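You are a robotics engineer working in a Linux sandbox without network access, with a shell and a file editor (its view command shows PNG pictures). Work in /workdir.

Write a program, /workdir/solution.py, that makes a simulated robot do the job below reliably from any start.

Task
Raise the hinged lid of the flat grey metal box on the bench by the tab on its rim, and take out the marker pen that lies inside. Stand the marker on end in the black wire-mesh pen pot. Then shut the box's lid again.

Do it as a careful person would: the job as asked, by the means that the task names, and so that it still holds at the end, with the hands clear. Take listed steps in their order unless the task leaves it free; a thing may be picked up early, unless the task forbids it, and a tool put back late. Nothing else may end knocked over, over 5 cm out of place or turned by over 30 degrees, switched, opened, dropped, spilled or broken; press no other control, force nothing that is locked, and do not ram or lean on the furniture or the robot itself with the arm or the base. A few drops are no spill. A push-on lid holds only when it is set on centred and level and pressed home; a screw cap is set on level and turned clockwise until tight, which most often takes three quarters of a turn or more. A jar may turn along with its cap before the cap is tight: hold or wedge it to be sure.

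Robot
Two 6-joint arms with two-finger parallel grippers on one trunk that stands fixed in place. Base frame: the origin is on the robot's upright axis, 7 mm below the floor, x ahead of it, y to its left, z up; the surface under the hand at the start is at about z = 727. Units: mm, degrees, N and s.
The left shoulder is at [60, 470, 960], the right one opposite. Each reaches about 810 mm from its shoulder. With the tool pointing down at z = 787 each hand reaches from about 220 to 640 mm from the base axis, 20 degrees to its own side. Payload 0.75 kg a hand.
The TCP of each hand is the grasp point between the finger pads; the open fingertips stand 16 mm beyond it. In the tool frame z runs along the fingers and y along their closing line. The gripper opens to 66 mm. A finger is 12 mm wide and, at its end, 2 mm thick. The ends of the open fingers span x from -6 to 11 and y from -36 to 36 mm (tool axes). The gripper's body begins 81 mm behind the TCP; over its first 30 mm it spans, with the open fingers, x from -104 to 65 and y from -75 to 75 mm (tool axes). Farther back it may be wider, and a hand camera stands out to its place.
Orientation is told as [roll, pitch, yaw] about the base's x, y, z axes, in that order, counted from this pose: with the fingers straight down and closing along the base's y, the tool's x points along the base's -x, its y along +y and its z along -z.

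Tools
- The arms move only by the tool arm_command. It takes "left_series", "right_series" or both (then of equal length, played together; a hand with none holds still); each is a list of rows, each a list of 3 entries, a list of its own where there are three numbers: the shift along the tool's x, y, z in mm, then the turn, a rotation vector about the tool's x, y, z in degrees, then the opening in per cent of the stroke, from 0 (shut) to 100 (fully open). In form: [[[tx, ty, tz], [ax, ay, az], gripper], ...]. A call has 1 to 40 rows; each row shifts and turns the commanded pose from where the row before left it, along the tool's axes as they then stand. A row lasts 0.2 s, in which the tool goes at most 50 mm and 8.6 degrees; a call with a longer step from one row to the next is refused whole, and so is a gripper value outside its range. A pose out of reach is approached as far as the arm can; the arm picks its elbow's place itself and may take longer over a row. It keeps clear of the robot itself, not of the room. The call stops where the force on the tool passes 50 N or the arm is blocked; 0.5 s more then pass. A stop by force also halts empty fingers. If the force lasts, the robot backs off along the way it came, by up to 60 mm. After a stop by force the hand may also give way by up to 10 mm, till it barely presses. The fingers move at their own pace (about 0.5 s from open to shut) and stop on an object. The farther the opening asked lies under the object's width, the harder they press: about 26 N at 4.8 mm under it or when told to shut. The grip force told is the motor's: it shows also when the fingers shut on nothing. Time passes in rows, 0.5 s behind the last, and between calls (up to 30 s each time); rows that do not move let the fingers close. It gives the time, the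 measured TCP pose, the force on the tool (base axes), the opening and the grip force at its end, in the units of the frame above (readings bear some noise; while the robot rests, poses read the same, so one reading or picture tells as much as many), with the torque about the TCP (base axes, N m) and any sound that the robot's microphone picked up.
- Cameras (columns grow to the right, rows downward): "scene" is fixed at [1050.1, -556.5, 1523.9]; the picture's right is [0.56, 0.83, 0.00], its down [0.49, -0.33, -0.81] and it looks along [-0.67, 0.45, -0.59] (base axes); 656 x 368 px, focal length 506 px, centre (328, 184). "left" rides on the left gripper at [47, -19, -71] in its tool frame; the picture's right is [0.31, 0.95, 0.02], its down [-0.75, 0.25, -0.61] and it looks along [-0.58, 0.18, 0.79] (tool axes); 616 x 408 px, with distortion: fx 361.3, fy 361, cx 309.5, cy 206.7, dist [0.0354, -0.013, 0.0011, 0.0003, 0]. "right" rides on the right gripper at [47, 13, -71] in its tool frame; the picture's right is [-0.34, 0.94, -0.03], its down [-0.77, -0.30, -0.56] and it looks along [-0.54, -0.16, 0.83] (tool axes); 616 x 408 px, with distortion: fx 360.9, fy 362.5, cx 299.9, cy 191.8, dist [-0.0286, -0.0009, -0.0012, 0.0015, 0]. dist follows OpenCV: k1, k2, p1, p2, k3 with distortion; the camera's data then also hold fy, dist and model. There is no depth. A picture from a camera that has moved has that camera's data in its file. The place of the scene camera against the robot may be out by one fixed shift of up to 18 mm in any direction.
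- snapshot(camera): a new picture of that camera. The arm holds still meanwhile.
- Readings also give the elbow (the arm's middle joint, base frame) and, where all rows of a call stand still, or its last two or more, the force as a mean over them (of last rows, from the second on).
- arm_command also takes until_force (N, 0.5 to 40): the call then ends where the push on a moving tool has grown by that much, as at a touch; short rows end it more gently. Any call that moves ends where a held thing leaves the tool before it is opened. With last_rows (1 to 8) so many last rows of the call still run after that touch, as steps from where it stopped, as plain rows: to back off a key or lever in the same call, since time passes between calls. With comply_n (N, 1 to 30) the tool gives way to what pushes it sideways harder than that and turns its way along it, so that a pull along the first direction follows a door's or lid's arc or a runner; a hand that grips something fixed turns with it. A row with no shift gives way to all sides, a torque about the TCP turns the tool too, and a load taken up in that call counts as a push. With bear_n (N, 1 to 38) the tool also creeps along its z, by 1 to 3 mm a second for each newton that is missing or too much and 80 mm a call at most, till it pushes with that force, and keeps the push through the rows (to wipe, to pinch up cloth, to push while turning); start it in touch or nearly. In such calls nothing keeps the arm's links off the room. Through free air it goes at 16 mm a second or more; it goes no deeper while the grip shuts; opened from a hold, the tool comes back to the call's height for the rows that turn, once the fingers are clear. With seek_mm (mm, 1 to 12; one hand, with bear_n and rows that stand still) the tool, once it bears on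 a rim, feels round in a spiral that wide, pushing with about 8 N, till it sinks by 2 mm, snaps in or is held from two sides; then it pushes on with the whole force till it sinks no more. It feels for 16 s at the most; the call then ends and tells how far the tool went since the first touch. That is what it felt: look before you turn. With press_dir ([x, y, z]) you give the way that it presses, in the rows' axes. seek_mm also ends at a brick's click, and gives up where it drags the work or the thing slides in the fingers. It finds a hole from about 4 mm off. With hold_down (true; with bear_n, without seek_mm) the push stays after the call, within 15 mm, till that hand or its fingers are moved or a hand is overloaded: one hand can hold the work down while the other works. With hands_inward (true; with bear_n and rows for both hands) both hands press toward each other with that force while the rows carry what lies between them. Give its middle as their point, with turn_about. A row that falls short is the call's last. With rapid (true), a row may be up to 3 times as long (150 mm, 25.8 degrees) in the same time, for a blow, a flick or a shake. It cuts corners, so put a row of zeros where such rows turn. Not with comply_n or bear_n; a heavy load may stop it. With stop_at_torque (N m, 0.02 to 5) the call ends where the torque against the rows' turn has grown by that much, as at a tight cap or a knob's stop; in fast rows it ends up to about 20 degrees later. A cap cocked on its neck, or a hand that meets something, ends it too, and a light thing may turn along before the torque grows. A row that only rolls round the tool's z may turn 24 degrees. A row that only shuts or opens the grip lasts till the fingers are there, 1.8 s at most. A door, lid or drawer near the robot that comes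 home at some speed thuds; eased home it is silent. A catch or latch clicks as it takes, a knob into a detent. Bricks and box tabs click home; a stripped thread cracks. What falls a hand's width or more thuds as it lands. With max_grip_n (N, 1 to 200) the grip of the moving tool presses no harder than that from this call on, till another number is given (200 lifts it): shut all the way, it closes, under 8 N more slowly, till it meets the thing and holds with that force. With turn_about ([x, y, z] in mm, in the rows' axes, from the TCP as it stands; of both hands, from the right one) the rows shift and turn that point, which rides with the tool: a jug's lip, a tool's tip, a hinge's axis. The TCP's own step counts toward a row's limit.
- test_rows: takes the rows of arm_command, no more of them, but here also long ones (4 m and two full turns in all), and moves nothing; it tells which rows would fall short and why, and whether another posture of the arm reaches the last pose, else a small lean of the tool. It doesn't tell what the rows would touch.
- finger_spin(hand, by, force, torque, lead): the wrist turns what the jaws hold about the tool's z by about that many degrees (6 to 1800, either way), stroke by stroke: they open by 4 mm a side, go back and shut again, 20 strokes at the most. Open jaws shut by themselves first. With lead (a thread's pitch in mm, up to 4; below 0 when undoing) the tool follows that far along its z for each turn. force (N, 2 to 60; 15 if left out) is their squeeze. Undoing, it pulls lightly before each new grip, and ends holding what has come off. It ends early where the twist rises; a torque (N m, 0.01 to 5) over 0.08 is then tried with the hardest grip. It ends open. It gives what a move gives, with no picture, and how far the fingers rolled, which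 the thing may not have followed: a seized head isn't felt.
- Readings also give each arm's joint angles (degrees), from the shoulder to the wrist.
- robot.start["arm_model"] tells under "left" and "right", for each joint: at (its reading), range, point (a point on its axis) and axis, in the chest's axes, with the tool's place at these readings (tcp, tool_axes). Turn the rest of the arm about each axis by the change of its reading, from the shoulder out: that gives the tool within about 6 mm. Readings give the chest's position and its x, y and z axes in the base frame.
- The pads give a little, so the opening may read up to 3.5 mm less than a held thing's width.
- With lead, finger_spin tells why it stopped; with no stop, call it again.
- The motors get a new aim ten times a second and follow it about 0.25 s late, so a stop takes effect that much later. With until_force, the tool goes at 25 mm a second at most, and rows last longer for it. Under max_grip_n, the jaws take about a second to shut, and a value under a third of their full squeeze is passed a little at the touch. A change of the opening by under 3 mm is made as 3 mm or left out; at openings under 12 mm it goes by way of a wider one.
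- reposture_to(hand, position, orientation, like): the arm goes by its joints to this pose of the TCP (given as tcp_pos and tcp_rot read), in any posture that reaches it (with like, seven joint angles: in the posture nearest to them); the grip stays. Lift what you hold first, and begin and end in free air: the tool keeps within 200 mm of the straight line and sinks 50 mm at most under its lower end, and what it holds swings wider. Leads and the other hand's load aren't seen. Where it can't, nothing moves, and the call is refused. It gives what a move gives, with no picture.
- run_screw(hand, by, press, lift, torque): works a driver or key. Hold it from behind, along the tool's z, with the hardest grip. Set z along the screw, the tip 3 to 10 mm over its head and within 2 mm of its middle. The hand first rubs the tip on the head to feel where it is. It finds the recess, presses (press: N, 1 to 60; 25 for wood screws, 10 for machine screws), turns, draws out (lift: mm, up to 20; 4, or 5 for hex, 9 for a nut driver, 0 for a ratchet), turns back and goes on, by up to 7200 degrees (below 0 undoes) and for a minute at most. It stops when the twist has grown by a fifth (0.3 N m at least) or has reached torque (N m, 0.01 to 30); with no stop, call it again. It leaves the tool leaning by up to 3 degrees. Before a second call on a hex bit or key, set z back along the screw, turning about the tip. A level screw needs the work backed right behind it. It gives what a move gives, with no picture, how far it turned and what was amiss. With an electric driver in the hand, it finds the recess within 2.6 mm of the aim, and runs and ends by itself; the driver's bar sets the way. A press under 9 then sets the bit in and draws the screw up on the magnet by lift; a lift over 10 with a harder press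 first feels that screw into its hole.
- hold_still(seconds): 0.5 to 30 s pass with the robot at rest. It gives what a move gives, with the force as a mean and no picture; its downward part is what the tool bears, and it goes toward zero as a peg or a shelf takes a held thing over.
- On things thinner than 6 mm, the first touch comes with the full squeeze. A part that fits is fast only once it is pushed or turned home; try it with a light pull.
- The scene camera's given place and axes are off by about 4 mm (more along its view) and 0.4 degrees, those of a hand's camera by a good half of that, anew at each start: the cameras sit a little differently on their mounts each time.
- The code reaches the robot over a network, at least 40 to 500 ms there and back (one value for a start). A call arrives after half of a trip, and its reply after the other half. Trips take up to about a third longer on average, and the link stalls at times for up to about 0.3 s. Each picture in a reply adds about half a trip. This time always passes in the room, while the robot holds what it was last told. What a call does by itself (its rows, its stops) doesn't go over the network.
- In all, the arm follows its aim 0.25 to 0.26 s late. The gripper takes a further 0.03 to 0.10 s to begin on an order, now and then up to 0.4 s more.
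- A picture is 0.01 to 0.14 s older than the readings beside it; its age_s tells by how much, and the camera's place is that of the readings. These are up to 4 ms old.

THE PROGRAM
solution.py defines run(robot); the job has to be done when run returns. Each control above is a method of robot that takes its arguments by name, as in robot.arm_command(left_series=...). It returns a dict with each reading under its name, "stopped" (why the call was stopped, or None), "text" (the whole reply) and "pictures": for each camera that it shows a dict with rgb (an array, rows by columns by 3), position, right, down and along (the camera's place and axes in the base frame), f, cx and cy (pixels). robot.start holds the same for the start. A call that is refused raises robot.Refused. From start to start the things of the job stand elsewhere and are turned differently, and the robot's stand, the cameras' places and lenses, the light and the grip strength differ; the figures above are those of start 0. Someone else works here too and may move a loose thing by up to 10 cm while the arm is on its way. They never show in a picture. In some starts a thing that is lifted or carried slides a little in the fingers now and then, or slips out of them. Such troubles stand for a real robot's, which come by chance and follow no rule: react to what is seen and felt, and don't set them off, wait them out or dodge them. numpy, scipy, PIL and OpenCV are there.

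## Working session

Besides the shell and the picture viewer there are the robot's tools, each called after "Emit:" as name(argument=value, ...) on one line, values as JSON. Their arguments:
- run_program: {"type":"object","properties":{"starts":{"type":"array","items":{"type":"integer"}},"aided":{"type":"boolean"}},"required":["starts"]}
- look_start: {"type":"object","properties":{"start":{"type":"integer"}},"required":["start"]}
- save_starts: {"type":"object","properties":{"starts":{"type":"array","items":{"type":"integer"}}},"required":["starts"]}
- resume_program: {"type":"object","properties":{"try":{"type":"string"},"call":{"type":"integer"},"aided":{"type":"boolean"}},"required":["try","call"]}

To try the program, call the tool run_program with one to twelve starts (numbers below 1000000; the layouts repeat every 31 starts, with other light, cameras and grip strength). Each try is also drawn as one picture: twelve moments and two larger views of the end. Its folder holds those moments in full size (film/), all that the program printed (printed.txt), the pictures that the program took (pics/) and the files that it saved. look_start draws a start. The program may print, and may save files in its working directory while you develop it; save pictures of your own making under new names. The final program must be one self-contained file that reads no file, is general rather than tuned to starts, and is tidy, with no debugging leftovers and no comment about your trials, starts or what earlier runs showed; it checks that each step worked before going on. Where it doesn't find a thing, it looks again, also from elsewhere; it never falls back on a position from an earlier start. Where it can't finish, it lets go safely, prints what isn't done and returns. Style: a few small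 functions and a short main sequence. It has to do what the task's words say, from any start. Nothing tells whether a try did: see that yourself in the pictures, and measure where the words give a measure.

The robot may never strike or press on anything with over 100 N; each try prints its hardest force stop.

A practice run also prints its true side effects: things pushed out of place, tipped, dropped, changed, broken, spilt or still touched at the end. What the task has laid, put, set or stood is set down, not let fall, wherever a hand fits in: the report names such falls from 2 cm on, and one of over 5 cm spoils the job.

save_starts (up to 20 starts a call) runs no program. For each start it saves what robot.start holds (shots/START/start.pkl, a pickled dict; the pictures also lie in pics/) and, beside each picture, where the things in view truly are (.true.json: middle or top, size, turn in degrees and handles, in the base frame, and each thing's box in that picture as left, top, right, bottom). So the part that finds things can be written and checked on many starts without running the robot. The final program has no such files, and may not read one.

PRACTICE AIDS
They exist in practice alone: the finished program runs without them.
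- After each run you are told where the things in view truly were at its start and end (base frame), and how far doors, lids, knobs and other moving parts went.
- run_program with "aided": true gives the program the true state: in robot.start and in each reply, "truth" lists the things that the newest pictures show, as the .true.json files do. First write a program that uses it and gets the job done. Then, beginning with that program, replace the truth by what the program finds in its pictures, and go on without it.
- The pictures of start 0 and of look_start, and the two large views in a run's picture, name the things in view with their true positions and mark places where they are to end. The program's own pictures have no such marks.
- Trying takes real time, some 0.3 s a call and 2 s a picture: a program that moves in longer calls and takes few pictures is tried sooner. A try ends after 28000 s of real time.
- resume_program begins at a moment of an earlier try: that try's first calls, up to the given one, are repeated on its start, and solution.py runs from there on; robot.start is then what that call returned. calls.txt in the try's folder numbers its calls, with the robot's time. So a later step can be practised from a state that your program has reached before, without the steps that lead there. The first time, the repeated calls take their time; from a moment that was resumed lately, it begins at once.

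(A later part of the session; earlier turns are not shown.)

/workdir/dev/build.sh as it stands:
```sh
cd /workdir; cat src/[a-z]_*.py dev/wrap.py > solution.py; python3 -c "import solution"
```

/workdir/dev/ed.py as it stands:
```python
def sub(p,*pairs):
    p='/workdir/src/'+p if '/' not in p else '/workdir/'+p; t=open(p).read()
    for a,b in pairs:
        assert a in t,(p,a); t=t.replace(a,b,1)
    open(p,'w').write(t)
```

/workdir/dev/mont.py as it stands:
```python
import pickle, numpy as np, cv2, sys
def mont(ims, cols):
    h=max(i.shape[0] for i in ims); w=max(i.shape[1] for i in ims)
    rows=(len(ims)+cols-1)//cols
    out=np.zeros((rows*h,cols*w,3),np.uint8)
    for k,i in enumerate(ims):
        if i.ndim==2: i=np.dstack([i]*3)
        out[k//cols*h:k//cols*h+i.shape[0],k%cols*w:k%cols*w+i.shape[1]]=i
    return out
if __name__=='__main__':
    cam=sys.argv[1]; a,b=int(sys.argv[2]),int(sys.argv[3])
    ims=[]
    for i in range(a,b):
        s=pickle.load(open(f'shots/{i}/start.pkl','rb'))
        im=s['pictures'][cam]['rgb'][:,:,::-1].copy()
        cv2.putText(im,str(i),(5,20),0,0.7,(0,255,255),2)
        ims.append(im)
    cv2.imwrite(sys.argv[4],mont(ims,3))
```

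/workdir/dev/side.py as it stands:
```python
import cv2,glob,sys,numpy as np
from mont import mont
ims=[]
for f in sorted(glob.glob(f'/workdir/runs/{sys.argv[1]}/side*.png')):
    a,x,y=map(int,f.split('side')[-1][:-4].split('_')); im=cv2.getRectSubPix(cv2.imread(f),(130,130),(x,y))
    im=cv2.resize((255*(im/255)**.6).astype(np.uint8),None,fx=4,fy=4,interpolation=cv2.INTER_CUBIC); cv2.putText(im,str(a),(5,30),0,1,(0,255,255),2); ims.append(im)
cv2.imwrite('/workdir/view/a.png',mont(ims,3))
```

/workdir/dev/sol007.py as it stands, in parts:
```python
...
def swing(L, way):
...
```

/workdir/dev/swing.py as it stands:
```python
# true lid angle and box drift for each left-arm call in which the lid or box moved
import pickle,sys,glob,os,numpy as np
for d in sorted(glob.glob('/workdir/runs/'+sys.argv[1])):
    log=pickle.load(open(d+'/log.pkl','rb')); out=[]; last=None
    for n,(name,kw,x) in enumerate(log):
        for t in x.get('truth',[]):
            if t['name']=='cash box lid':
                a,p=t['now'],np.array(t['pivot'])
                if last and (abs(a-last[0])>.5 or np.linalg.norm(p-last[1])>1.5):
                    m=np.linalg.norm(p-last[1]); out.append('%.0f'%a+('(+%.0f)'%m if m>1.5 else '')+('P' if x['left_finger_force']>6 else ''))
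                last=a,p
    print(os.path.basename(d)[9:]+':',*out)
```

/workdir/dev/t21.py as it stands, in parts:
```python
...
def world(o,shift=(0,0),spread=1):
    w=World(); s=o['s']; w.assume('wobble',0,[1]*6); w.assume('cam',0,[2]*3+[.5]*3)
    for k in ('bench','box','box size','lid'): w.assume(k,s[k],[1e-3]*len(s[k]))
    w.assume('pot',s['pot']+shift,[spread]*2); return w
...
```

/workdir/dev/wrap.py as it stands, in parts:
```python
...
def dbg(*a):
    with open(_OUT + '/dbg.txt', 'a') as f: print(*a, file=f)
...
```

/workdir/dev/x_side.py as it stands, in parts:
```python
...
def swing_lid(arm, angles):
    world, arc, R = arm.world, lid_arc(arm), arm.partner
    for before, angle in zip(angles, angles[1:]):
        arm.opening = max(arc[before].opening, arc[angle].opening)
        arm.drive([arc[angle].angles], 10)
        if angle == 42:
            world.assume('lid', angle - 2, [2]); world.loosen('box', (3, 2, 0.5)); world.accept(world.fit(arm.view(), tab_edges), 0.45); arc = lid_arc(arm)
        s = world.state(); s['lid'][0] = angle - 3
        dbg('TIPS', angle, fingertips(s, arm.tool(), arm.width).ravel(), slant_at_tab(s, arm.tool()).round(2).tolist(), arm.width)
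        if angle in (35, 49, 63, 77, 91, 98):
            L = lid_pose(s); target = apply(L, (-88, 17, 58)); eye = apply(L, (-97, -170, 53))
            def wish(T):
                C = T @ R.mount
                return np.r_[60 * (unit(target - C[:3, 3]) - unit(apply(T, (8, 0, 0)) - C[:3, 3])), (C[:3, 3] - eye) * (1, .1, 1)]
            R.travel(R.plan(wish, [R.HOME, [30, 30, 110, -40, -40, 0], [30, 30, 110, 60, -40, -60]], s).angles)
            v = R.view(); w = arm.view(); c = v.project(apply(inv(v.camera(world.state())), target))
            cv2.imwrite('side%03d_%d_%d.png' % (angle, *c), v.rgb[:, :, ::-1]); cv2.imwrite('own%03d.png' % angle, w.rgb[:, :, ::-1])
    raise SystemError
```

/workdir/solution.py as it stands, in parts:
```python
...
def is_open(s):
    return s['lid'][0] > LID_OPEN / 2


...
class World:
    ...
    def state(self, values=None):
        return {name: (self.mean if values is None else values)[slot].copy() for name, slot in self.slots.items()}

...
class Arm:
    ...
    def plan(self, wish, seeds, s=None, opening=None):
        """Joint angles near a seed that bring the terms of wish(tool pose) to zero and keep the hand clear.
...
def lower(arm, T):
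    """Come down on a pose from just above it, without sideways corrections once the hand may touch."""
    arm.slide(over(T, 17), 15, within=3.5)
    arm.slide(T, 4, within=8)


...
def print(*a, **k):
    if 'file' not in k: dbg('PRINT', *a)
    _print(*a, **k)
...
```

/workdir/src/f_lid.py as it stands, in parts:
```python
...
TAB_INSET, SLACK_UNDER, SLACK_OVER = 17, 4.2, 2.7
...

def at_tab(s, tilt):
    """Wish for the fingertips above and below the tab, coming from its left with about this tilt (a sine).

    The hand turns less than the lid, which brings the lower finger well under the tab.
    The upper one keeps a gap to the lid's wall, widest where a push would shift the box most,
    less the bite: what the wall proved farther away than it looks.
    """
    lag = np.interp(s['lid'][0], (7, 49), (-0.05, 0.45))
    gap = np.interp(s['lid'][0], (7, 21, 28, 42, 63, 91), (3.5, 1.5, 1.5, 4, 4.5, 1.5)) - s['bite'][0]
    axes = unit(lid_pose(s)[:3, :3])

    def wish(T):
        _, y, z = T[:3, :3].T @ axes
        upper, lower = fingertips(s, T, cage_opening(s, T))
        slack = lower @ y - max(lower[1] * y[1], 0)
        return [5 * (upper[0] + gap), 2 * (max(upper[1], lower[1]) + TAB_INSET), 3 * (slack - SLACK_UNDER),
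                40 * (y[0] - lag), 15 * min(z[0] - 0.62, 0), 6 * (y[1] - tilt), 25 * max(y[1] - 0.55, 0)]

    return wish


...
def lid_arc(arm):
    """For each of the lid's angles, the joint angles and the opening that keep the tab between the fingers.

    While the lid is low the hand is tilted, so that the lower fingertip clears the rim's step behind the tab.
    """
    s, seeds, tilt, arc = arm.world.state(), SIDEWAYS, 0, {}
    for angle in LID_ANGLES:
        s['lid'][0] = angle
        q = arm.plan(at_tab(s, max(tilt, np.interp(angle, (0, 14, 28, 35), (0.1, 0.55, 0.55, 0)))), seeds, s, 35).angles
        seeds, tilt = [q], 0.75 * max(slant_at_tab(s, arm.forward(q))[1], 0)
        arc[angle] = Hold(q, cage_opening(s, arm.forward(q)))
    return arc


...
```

View /workdir/view/a.png

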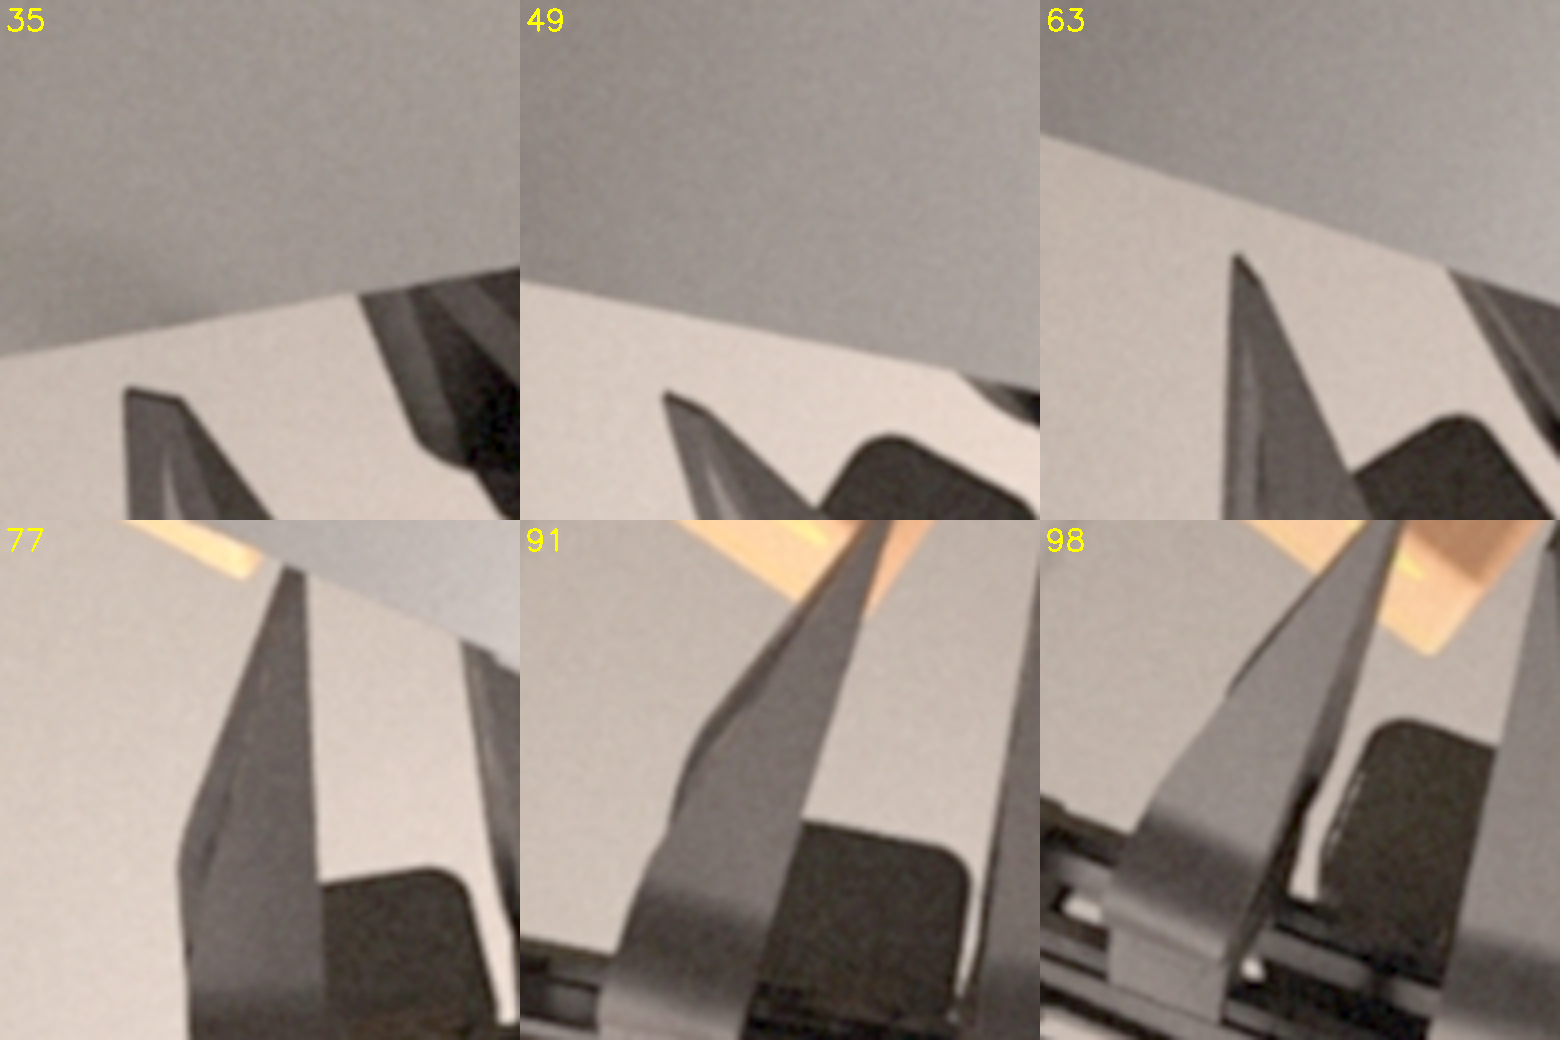

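```bash
cd /workdir && sed -i 's/angle in (35, 49, 63, 77, 91, 98)/angle in (21, 42, 56, 77, 91, 98)/; s/(-97, -170, 53)/(-97, -160, 53)/; s/apply(T, (8, 0, 0))/apply(T, (18, 0, 20))/; s/-60\]\], s).angles/-60]]).angles/' dev/x_side.py && cat src/[a-z]_*.py dev/wrap.py dev/x_side.py > solution.py; python3 -c "import solution"; diff <(tail -22 runs/039_start150/solution.py) <(tail -22 solution.py) | cut -c1-150; python3 dev/swing.py '039*'
```

```text
1,4d0
< def run(robot):
<     rec = _REC[0] = _Rec(robot)
<     try: _run(rec)
<     except Exception: dbg(_tb.format_exc()); print(_tb.format_exc()[-400:])
14,15c10,15
<         if angle in (21, 28, 42, 56, 77, 91):
<             s = world.state(); s['lid'][0] = angle - 3; L = lid_pose(s); target = apply(L, (-88, 17, 55)); eye = apply(L, (-97, -160, 53))
---
>         if angle == 42:
>             world.assume('lid', angle - 2, [2]); world.loosen('box', (3, 2, 0.5)); world.accept(world.fit(arm.view(), tab_edges), 0.45); arc = lid_a
>         s = world.state(); s['lid'][0] = angle - 3
>         dbg('TIPS', angle, fingertips(s, arm.tool(), arm.width).ravel(), slant_at_tab(s, arm.tool()).round(2).tolist(), arm.width)
>         if angle in (21, 42, 56, 77, 91, 98):
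>             L = lid_pose(s); target = apply(L, (-88, 17, 58)); eye = apply(L, (-97, -160, 53))
18c18
<                 return np.r_[60 * (unit(target - C[:3, 3]) - unit(apply(T, (30, 0, 20)) - C[:3, 3])), (C[:3, 3] - eye) * (1, .1, 1)]
---
>                 return np.r_[60 * (unit(target - C[:3, 3]) - unit(apply(T, (18, 0, 20)) - C[:3, 3])), (C[:3, 3] - eye) * (1, .1, 1)]
22c22
<     raise SystemExit
---
>     raise SystemError
150: 6 11(+2) 17(+5) 24 28 30(+4) 36(+3) 45 50 56 63 70 77 83 91 102
```

Emit:
run_program(starts=[150], aided=true)

```text
start 150: the program ran to its end; ended at 112 s after 46 calls; force stops 0; side effects: the hand isn't clear of cash box lid; picture: runs/042_start150/film.png
truly, at the start (base frame, mm): cash box lid middle [411.0, -30.0, 788.0], turned to -0.0 degrees (shut 0.0, open 105.0); pen pot top [303.0, -194.0, 720.0], turned 100.0 degrees; pen pot middle [303.0, -194.0, 765.0], turned 100.0 degrees; cash box middle [414.0, -31.0, 742.0], turned -101.0 degrees; orange clasp middle [360.0, -466.0, 759.0], turned to -0.0 degrees (shut 0.0, open 80.0)
truly, at the end (base frame, mm): cash box lid middle [533.0, -107.0, 846.0], turned to 105.0 degrees (shut 0.0, open 105.0); marker pen middle [419.0, -52.0, 729.0], turned -120.0 degrees; pen pot top [303.0, -194.0, 720.0], turned 100.0 degrees; cash box middle [424.0, -46.0, 742.0], turned -119.0 degrees; coral blossom sprig middle [692.0, -112.0, 755.0], turned -22.0 degrees; white blossom sprig middle [727.0, -43.0, 754.0], turned 46.0 degrees; cream flower tub middle [730.0, -75.0, 761.0], turned -77.0 degrees; lobed leaf sprig middle [738.0, -131.0, 791.0], turned -24.0 degrees; pen pot middle [303.0, -194.0, 765.0], turned 100.0 degrees; long foliage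 bunch middle [735.0, -103.0, 736.0], turned -77.0 degrees; lilac blossom sprig middle [770.0, -59.0, 767.0], turned -67.0 degrees; jasmine sprig middle [770.0, -107.0, 782.0], turned 14.0 degrees; short foliage bunch middle [757.0, -37.0, 732.0], turned -77.0 degrees; piece of cardboard middle [754.0, 113.0, 717.0], turned -96.0 degrees; card trimming middle [546.0, -344.0, 719.0], turned 25.0 degrees; short skewer middle [786.0, -196.0, 718.0], turned -169.0 degrees
truly, parts that move: cash box lid turns from 0 (shut) to 105 (open) degrees: -0 at the start, -0 to 105 on the way, 105 at the end; orange clasp turns from 0 (shut) to 80 (open) degrees: -0 at the start, -0 to -0 on the way, -0 at the end; orange carrying handle turns from 0 (shut) to 95 (open) degrees: -0 at the start, -0 to -0 on the way, -0 at the end; craft case lid turns from 0 (shut) to 112 (open) degrees: -0 at the start, -0 to -0 on the way, -0 at the end
py", line 1170, in attempt
    step()
    ~~~~^^
  File "solution.py", line 1181, in <lambda>
    steps = {'open the box': lambda: set_lid(left, opened=True),
                                     ~~~~~~~^^^^^^^^^^^^^^^^^^^
  File "solution.py", line 864, in set_lid
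    swing_lid(arm, angles)
    ~~~~~~~~~^^^^^^^^^^^^^
  File "solution.py", line 1302, in swing_lid
    raise SystemError
SystemError
```

```bash
cd /workdir && grep -E 'TIPS' runs/042_start150/dbg.txt; python3 dev/swing.py '042*'; cd dev && sed -i 's/(130,130),(x,y))/(100,100),(x,y))/; s/fx=4,fy=4/fx=4.5,fy=4.5/' side.py && python3 side.py 042_start150
```

```text
TIPS 7 [ -2.6 -22.6  26.4  -5.2 -14.3   2.3] [-0.1, 0.32] 24.1
TIPS 14 [ -3.4 -36.1  22.9  -3.7 -17.8  -6.4] [-0.01, 0.53] 32.5
TIPS 21 [  0.1 -37.2  25.2   2.8 -16.7  -6.2] [0.07, 0.55] 35.3
TIPS 28 [  0.8 -37.    7.6   5.8 -15.1 -23.9] [0.13, 0.57] 36.4
TIPS 35 [  5.4 -28.4   1.3  12.8 -11.4 -32.6] [0.19, 0.44] 36.4
TIPS 42 [ 13.3 -20.8  -8.6  21.7  -9.4 -37.3] [0.26, 0.36] 30.1
TIPS 49 [ -7.6 -23.4  32.    3.1 -17.6   8.6] [0.41, 0.22] 24.8
TIPS 56 [ -2.1 -23.1  16.8   7.3 -18.8  -5.1] [0.39, 0.18] 22.8
TIPS 63 [ -6.8 -18.3  27.3   2.5 -15.7   6. ] [0.4, 0.11] 22.0
TIPS 70 [ -2.  -18.7  22.8   6.1 -17.    4.1] [0.39, 0.08] 19.2
TIPS 77 [ -0.7 -18.9  21.5   7.3 -17.8   2.8] [0.4, 0.05] 19.2
TIPS 84 [ -3.1 -18.5  23.3   5.  -17.9   4.6] [0.4, 0.03] 19.2
TIPS 91 [ -6.7 -23.4  21.6   1.4 -23.3   2.9] [0.4, 0.0] 19.2
TIPS 98 [  6.1 -15.1  26.5  14.2 -16.8   7.8] [0.4, -0.09] 19.2
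TIPS 105 [  1.4 -16.8  31.9  12.2 -24.4   8.7] [0.41, -0.28] 25.2Traceback (most recent call last):
  File "/workdir/dev/swing.py", line 10, in <module>
    m=np.linalg.norm(p-last[1]); out.append('%.0f'%a+('(+%.0f)'%m if m>1.5 else '')+('P' if x['left_finger_force']>6 else ''))
                                                                                            ~^^^^^^^^^^^^^^^^^^^^^
KeyError: 'left_finger_force'
```

View /workdir/view/a.png

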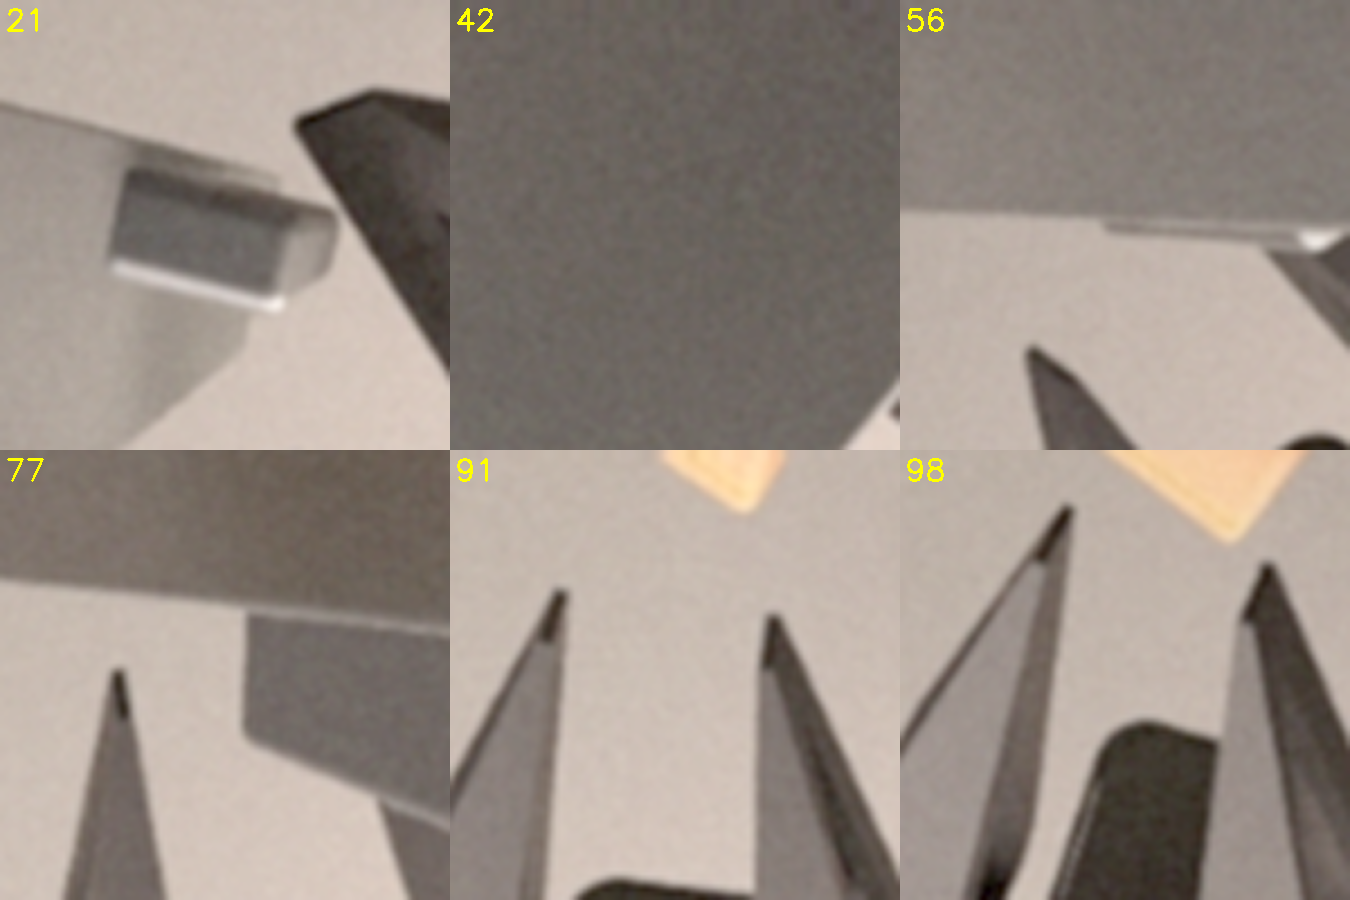

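```bash
cd /workdir/dev && python3 - <<'E'
from ed import sub
sub('f_lid.py' if False else '/workdir/src/f_lid.py',
("def at_tab(s, tilt):", "def at_tab(s, tilt, deepest):"),
("return [5 * (upper[0] + gap), 2 * (max(upper[1], lower[1]) + TAB_INSET), 3 * (slack - SLACK_UNDER),\n                40 * (y[0] - lag), 15 * min(z[0] - 0.62, 0), 6 * (y[1] - tilt), 25 * max(y[1] - 0.55, 0)]",
 "depth = max(upper[0] + gap, lower[0] - deepest) - s['bite'][0]\n        return [5 * depth, 2 * (max(upper[1], lower[1]) + TAB_INSET), 3 * (slack - SLACK_UNDER),\n                40 * (y[0] - lag), 15 * min(z[0] - 0.62, 0), 6 * (y[1] - tilt), 25 * max(y[1] - 0.55, 0)]"),
("(3.5, 1.5, 1.5, 4, 4.5, 1.5)) - s['bite'][0]", "(3.5, 1.5, 1.5, 6, 6, 1.5))"),
("""        q = arm.plan(at_tab(s, max(tilt, np.interp(angle, (0, 14, 28, 35), (0.1, 0.55, 0.55, 0)))), seeds, s, 35).angles
""", """        deepest = 10 if is_open(arm.world.state()) else np.interp(angle, (77, 98), (-1, 8))
        tilt = max(tilt, np.interp(angle, (0, 14, 42, 49), (0.1, 0.35, 0.35, 0)))
        q = arm.plan(at_tab(s, tilt, deepest), seeds, s, 35).angles
"""))
E
cd .. && sh dev/build.sh && echo 'def move_marker(arm, helper): pass' >> solution.py && sed -i "s/x\['left_finger_force'\]/x.get('left_finger_force',0)/" dev/swing.py && sed -n 12,62p src/f_lid.py | grep -n 'deep'
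```

```text
Traceback (most recent call last):
  File "<stdin>", line 2, in <module>
  File "/workdir/dev/ed.py", line 2, in sub
    p='/workdir/src/'+p if '/' not in p else '/workdir/'+p; t=open(p).read()
                                                              ~~~~^^^
FileNotFoundError: [Errno 2] No such file or directory: '/workdir//workdir/src/f_lid.py'
```

```bash
cd /workdir/dev && python3 - <<'E'
from ed import sub
sub('f_lid.py',
("def at_tab(s, tilt):", "def at_tab(s, tilt, deepest):"),
("return [5 * (upper[0] + gap), 2 * (max(upper[1], lower[1]) + TAB_INSET), 3 * (slack - SLACK_UNDER),\n                40 * (y[0] - lag), 15 * min(z[0] - 0.62, 0), 6 * (y[1] - tilt), 25 * max(y[1] - 0.55, 0)]",
 "depth = max(upper[0] + gap, lower[0] - deepest) - s['bite'][0]\n        return [5 * depth, 2 * (max(upper[1], lower[1]) + TAB_INSET), 3 * (slack - SLACK_UNDER),\n                40 * (y[0] - lag), 15 * min(z[0] - 0.62, 0), 6 * (y[1] - tilt), 25 * max(y[1] - 0.55, 0)]"),
("(3.5, 1.5, 1.5, 4, 4.5, 1.5)) - s['bite'][0]", "(3.5, 1.5, 1.5, 6, 6, 1.5))"),
("""        q = arm.plan(at_tab(s, max(tilt, np.interp(angle, (0, 14, 28, 35), (0.1, 0.55, 0.55, 0)))), seeds, s, 35).angles
""", """        deepest = 10 if is_open(arm.world.state()) else np.interp(angle, (77, 98), (-1, 8))
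        tilt = max(tilt, np.interp(angle, (0, 14, 42, 49), (0.1, 0.35, 0.35, 0)))
        q = arm.plan(at_tab(s, tilt, deepest), seeds, s, 35).angles
"""))
E
cd .. && sh dev/build.sh && echo 'def move_marker(arm, helper): pass' >> solution.py && grep -n 'deepest' solution.py
```

```text
739:def at_tab(s, tilt, deepest):
754:        depth = max(upper[0] + gap, lower[0] - deepest) - s['bite'][0]
780:        deepest = 10 if is_open(arm.world.state()) else np.interp(angle, (77, 98), (-1, 8))
782:        q = arm.plan(at_tab(s, tilt, deepest), seeds, s, 35).angles
```

Emit:
run_program(starts=[148,150,145,140], aided=true)

```text
start 148: the program ran to its end; ended at 160 s after 65 calls; force stops 0; side effects: none; picture: runs/043_start148/film.png
truly, at the start (base frame, mm): cash box lid middle [431.0, 131.0, 802.0], turned to -0.0 degrees (shut 0.0, open 105.0); pen pot top [363.0, -229.0, 731.0], turned 18.0 degrees; pen pot middle [363.0, -229.0, 776.0], turned 18.0 degrees; orange clasp middle [468.0, -290.0, 770.0], turned to -0.0 degrees (shut 0.0, open 80.0); orange carrying handle middle [534.0, -289.0, 797.0], turned to -0.0 degrees (shut 0.0, open 95.0); craft case lid middle [523.0, -289.0, 786.0], turned to -0.0 degrees (shut 0.0, open 112.0); cash box middle [435.0, 130.0, 753.0], turned -102.0 degrees; craft case middle [521.0, -289.0, 753.0], turned -90.0 degrees; card trimming middle [616.0, -212.0, 729.0], turned 71.0 degrees; beige film offcut middle [607.0, -238.0, 727.0], its own corners [[597.0, -225.0, 727.0], [603.0, -254.0, 727.0], [616.0, -251.0, 727.0], [610.0, -222.0, 727.0]], 100% lying open; card trimming middle [633.0, -199.0, 729.0], turned 36.0 degrees
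truly, at the end (base frame, mm): cash box lid middle [431.0, 131.0, 802.0], turned to -0.0 degrees (shut 0.0, open 105.0); pen pot top [363.0, -229.0, 731.0], turned 18.0 degrees; orange clasp middle [468.0, -290.0, 770.0], turned to -0.0 degrees (shut 0.0, open 80.0); orange carrying handle middle [534.0, -289.0, 797.0], turned to -0.0 degrees (shut 0.0, open 95.0); pen pot middle [363.0, -229.0, 776.0], turned 18.0 degrees; craft case lid middle [523.0, -289.0, 786.0], turned to -0.0 degrees (shut 0.0, open 112.0)
truly, parts that move: cash box lid turns from 0 (shut) to 105 (open) degrees: -0 at the start, -0 to 105 on the way, -0 at the end; orange clasp turns from 0 (shut) to 80 (open) degrees: -0 at the start, -0 to -0 on the way, -0 at the end; orange carrying handle turns from 0 (shut) to 95 (open) degrees: -0 at the start, -0 to -0 on the way, -0 at the end; craft case lid turns from 0 (shut) to 112 (open) degrees: -0 at the start, -0 to -0 on the way, -0 at the end

start 150: the program ran to its end; ended at 166 s after 65 calls; force stops 0; side effects: none; picture: runs/043_start150/film.png
truly, at the start (base frame, mm): cash box lid middle [411.0, -30.0, 788.0], turned to -0.0 degrees (shut 0.0, open 105.0); pen pot top [303.0, -194.0, 720.0], turned 100.0 degrees; pen pot middle [303.0, -194.0, 765.0], turned 100.0 degrees; cash box middle [414.0, -31.0, 742.0], turned -101.0 degrees; orange clasp middle [360.0, -466.0, 759.0], turned to -0.0 degrees (shut 0.0, open 80.0)
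truly, at the end (base frame, mm): cash box lid middle [412.0, -32.0, 788.0], turned to -0.0 degrees (shut 0.0, open 105.0); pen pot top [303.0, -194.0, 720.0], turned 100.0 degrees; orange carrying handle middle [422.0, -490.0, 786.0], turned to -0.0 degrees (shut 0.0, open 95.0); craft case lid middle [412.0, -486.0, 775.0], turned to -0.0 degrees (shut 0.0, open 112.0); craft case middle [410.0, -485.0, 742.0], turned -112.0 degrees; pen pot middle [303.0, -194.0, 765.0], turned 100.0 degrees
truly, parts that move: cash box lid turns from 0 (shut) to 105 (open) degrees: -0 at the start, -0 to 105 on the way, -0 at the end; orange clasp turns from 0 (shut) to 80 (open) degrees: -0 at the start, -0 to -0 on the way, -0 at the end; orange carrying handle turns from 0 (shut) to 95 (open) degrees: -0 at the start, -0 to -0 on the way, -0 at the end; craft case lid turns from 0 (shut) to 112 (open) degrees: -0 at the start, -0 to -0 on the way, -0 at the end

start 145: the program ran to its end; ended at 156 s after 65 calls; force stops 0; side effects: none; picture: runs/043_start145/film.png
truly, at the start (base frame, mm): cash box lid middle [431.0, 55.0, 798.0], turned to -0.0 degrees (shut 0.0, open 105.0); pen pot top [269.0, -237.0, 724.0], turned 55.0 degrees; pen pot middle [269.0, -237.0, 769.0], turned 55.0 degrees; cash box middle [435.0, 55.0, 748.0], turned -85.0 degrees; orange carrying handle middle [468.0, -340.0, 790.0], turned to -0.0 degrees (shut 0.0, open 95.0); craft case lid middle [458.0, -343.0, 779.0], turned to -0.0 degrees (shut 0.0, open 112.0); orange clasp middle [406.0, -362.0, 763.0], turned to -0.0 degrees (shut 0.0, open 80.0); craft case middle [456.0, -344.0, 746.0], turned -70.0 degrees; card trimming middle [570.0, -282.0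, 722.0], turned 66.0 degrees; beige film offcut middle [558.0, -307.0, 720.0], its own corners [[550.0, -293.0, 720.0], [554.0, -323.0, 720.0], [567.0, -321.0, 720.0], [563.0, -292.0, 720.0]], 100% lying open; card trimming middle [588.0, -271.0, 722.0], turned 31.0 degrees; card trimming middle [584.0, -308.0, 722.0], turned -18.0 degrees; pink film offcut middle [562.0, -339.0, 720.0], its own corners [[555.0, -331.0, 720.0], [557.0, -348.0, 720.0], [568.0, -346.0, 720.0], [566.0, -330.0, 720.0]], 100% lying open; card trimming middle [597.0, -294.0, 722.0], turned -51.0 degrees; green film offcut middle [598.0, -302.0, 721.0], its own corners [[581.0, -283.0, 721.0], [590.0, -325.0, 720.0], [616.0, -321.0, 723.0], [607.0, -277.0, 720.0]], 100% lying open; card trimming middle [588.0, -319.0, 723.0], turned -53.0 degrees
truly, at the end (base frame, mm): cash box lid middle [442.0, 54.0, 798.0], turned to -0.0 degrees (shut 0.0, open 105.0); pen pot top [269.0, -237.0, 724.0], turned 55.0 degrees; orange carrying handle middle [468.0, -340.0, 790.0], turned to -0.0 degrees (shut 0.0, open 95.0); craft case lid middle [458.0, -343.0, 779.0], turned to -0.0 degrees (shut 0.0, open 112.0); orange clasp middle [406.0, -362.0, 763.0], turned to -0.0 degrees (shut 0.0, open 80.0); pen pot middle [269.0, -237.0, 769.0], turned 55.0 degrees; craft case middle [456.0, -344.0, 746.0], turned -70.0 degrees
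truly, parts that move: cash box lid turns from 0 (shut) to 105 (open) degrees: -0 at the start, -0 to 105 on the way, -0 at the end; orange carrying handle turns from 0 (shut) to 95 (open) degrees: -0 at the start, -0 to -0 on the way, -0 at the end; craft case lid turns from 0 (shut) to 112 (open) degrees: -0 at the start, -0 to -0 on the way, -0 at the end; orange clasp turns from 0 (shut) to 80 (open) degrees: -0 at the start, -0 to -0 on the way, -0 at the end

start 140: the program ran to its end; ended at 181 s after 64 calls; force stops 0; side effects: none; picture: runs/043_start140/film.png
truly, at the start (base frame, mm): cash box lid middle [423.0, -5.0, 788.0], turned to -0.0 degrees (shut 0.0, open 105.0); pen pot top [275.0, -313.0, 718.0], turned -147.0 degrees; pen pot middle [275.0, -313.0, 763.0], turned -147.0 degrees; cash box middle [427.0, -6.0, 740.0], turned -103.0 degrees; orange carrying handle middle [451.0, -426.0, 785.0], turned to -0.0 degrees (shut 0.0, open 95.0); craft case lid middle [441.0, -430.0, 773.0], turned to -0.0 degrees (shut 0.0, open 112.0); orange clasp middle [388.0, -446.0, 758.0], turned to -0.0 degrees (shut 0.0, open 80.0); craft case middle [440.0, -430.0, 740.0], turned -73.0 degrees
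truly, at the end (base frame, mm): cash box lid middle [425.0, -6.0, 788.0], turned to -0.0 degrees (shut 0.0, open 105.0); pen pot top [275.0, -313.0, 718.0], turned -147.0 degrees; orange carrying handle middle [451.0, -426.0, 785.0], turned to -0.0 degrees (shut 0.0, open 95.0); craft case lid middle [441.0, -430.0, 773.0], turned to -0.0 degrees (shut 0.0, open 112.0); orange clasp middle [388.0, -446.0, 758.0], turned to -0.0 degrees (shut 0.0, open 80.0); pen pot middle [275.0, -313.0, 763.0], turned -147.0 degrees; craft case middle [440.0, -430.0, 740.0], turned -73.0 degrees
truly, parts that move: cash box lid turns from 0 (shut) to 105 (open) degrees: -0 at the start, -0 to 105 on the way, -0 at the end; orange carrying handle turns from 0 (shut) to 95 (open) degrees: -0 at the start, -0 to -0 on the way, -0 at the end; craft case lid turns from 0 (shut) to 112 (open) degrees: -0 at the start, -0 to -0 on the way, -0 at the end; orange clasp turns from 0 (shut) to 80 (open) degrees: -0 at the start, -0 to -0 on the way, -0 at the end
```

```bash
cd /workdir && cat > dev/sw.sh <<'E'
cd /workdir; python3 dev/swing.py "$1"; for d in runs/$1; do echo "$(basename $d) $(grep -E 'SWING|CORR [+-]|bite|thud|PRINT' $d/dbg.txt | sed 's/CORR //; s/SWING/|/; s/.*thud.*/THUD/' | tr '\n' ' ')"; done
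E
sh dev/sw.sh '043*'
```

```text
140: 6 12 19 25 31 37 43 51 58 66 72 81 89 96 105 104 105 100 92 84 77 69 62 55 47 40 31 24 17 11 4 -0
145: 5 12(+3) 19 25 31 38 45 51 58 66 73 82 90 97 104 105 103 104 99(+2) 91 84 77 70 62 56 43(+9) 37 29 22 16 8 -0
148: 6 13 19 25 31 37 43 50 58 65 72 80 88 96 103 104 103 105 98 91 84 76 69 61 55 46 39 29 24 17 11 4 -0
150: 6 12 19(+2) 25 32 37 44 51 58 65 72 81 89 96 105 104 105 100 91 84 78 69 62 56 48 39 30 24 17 11 3 -0
043_start140 +2.2 | 4 4 4 6 9 10 13 12 11 12 11 12 12 13 6 bite+4.5 -5.1 | 3 3 3 4 5 7 8 8 5 7 8 5 3 2 1 
043_start145 +1.2 | 5 4 6 7 8 11 14 11 11 10 11 10 10 4 4 bite+2.8 +2.4 THUD | 1 1 1 2 10 11 11 5 4 7 6 6 3 4 3 
043_start148 +1.2 | 4 4 5 6 8 11 13 10 13 10 11 13 14 5 6 bite+2.4 -5.0 | 3 3 3 4 5 6 7 5 7 8 6 4 3 3 2 
043_start150 +1.5 | 3 4 4 5 8 11 13 13 11 11 10 11 12 12 5 bite+4.4 -0.3 | 4 4 5 5 6 9 7 8 7 7 6 5 4 3 3 
```

```bash
cd /workdir/dev && python3 - <<'E'
from ed import sub
sub('f_lid.py',
('''    The hand turns less than the lid, which brings the lower finger well under the tab.
    The upper one keeps a gap to the lid's wall, widest where a push would shift the box most,
    less the bite: what the wall proved farther away than it looks.
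''','''    The hand turns less than the lid, which brings the lower finger well under the tab, but no deeper than told.
    The upper one keeps a gap to the lid's wall, widest where a push would shift the box most.
    Both go deeper by the bite: what the wall proved farther away than it looks.
'''),
('''    While the lid is low the hand is tilted, so that the lower fingertip clears the rim's step behind the tab.
''','''    While the lid is low the hand is tilted, so that the lower fingertip clears the rim's step behind the tab.
    Starting from a low lid, that finger keeps its depth until the lid stands upright, lest it drag the box along.
'''))
E
cd .. && cat > dev/final.sh <<'E'
cd /workdir; python3 - <<'PY'
import glob,ast,re
t=''.join(open(f).read() for f in sorted(glob.glob('src/[a-z]_*.py'))).rstrip()+'\n'; open('solution.py','w').write(t)
print('lines',t.count('\n'),'long',[(i+1,len(l)) for i,l in enumerate(t.split('\n')) if len(l)>120 or l!=l.rstrip()])
tree=ast.parse(t); names=set()
for n in ast.walk(tree):
    if isinstance(n,(ast.FunctionDef,ast.ClassDef)): names.add(n.name)
    elif isinstance(n,ast.alias): names.add(n.asname or n.name)
    elif isinstance(n,ast.Name) and isinstance(n.ctx,ast.Store): names.add(n.id)
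    elif isinstance(n,ast.Attribute) and isinstance(n.ctx,ast.Store): names.add(n.attr)
print('unused',[n for n in names if len(re.findall(r'\b'+n+r'\b',t))<2])
for f in ast.walk(tree):
    if isinstance(f,ast.FunctionDef):
        st={n.id for n in ast.walk(f) if isinstance(n,ast.Name) and isinstance(n.ctx,ast.Store)}|{a.arg for a in f.args.args}
        ld={n.id for n in ast.walk(f) if isinstance(n,ast.Name) and isinstance(n.ctx,ast.Load)}
        if st-ld-{'_','self'}: print('local unused',f.name,st-ld-{'_'})
print('suspicious',re.findall(r'.*(?:truth|open\(\'|dbg|imwrite|pickle).*',t))
PY
python3 -c "import solution"
E
sh dev/final.sh
```

```text
lines 1191 long []
unused ['run']
suspicious []
```

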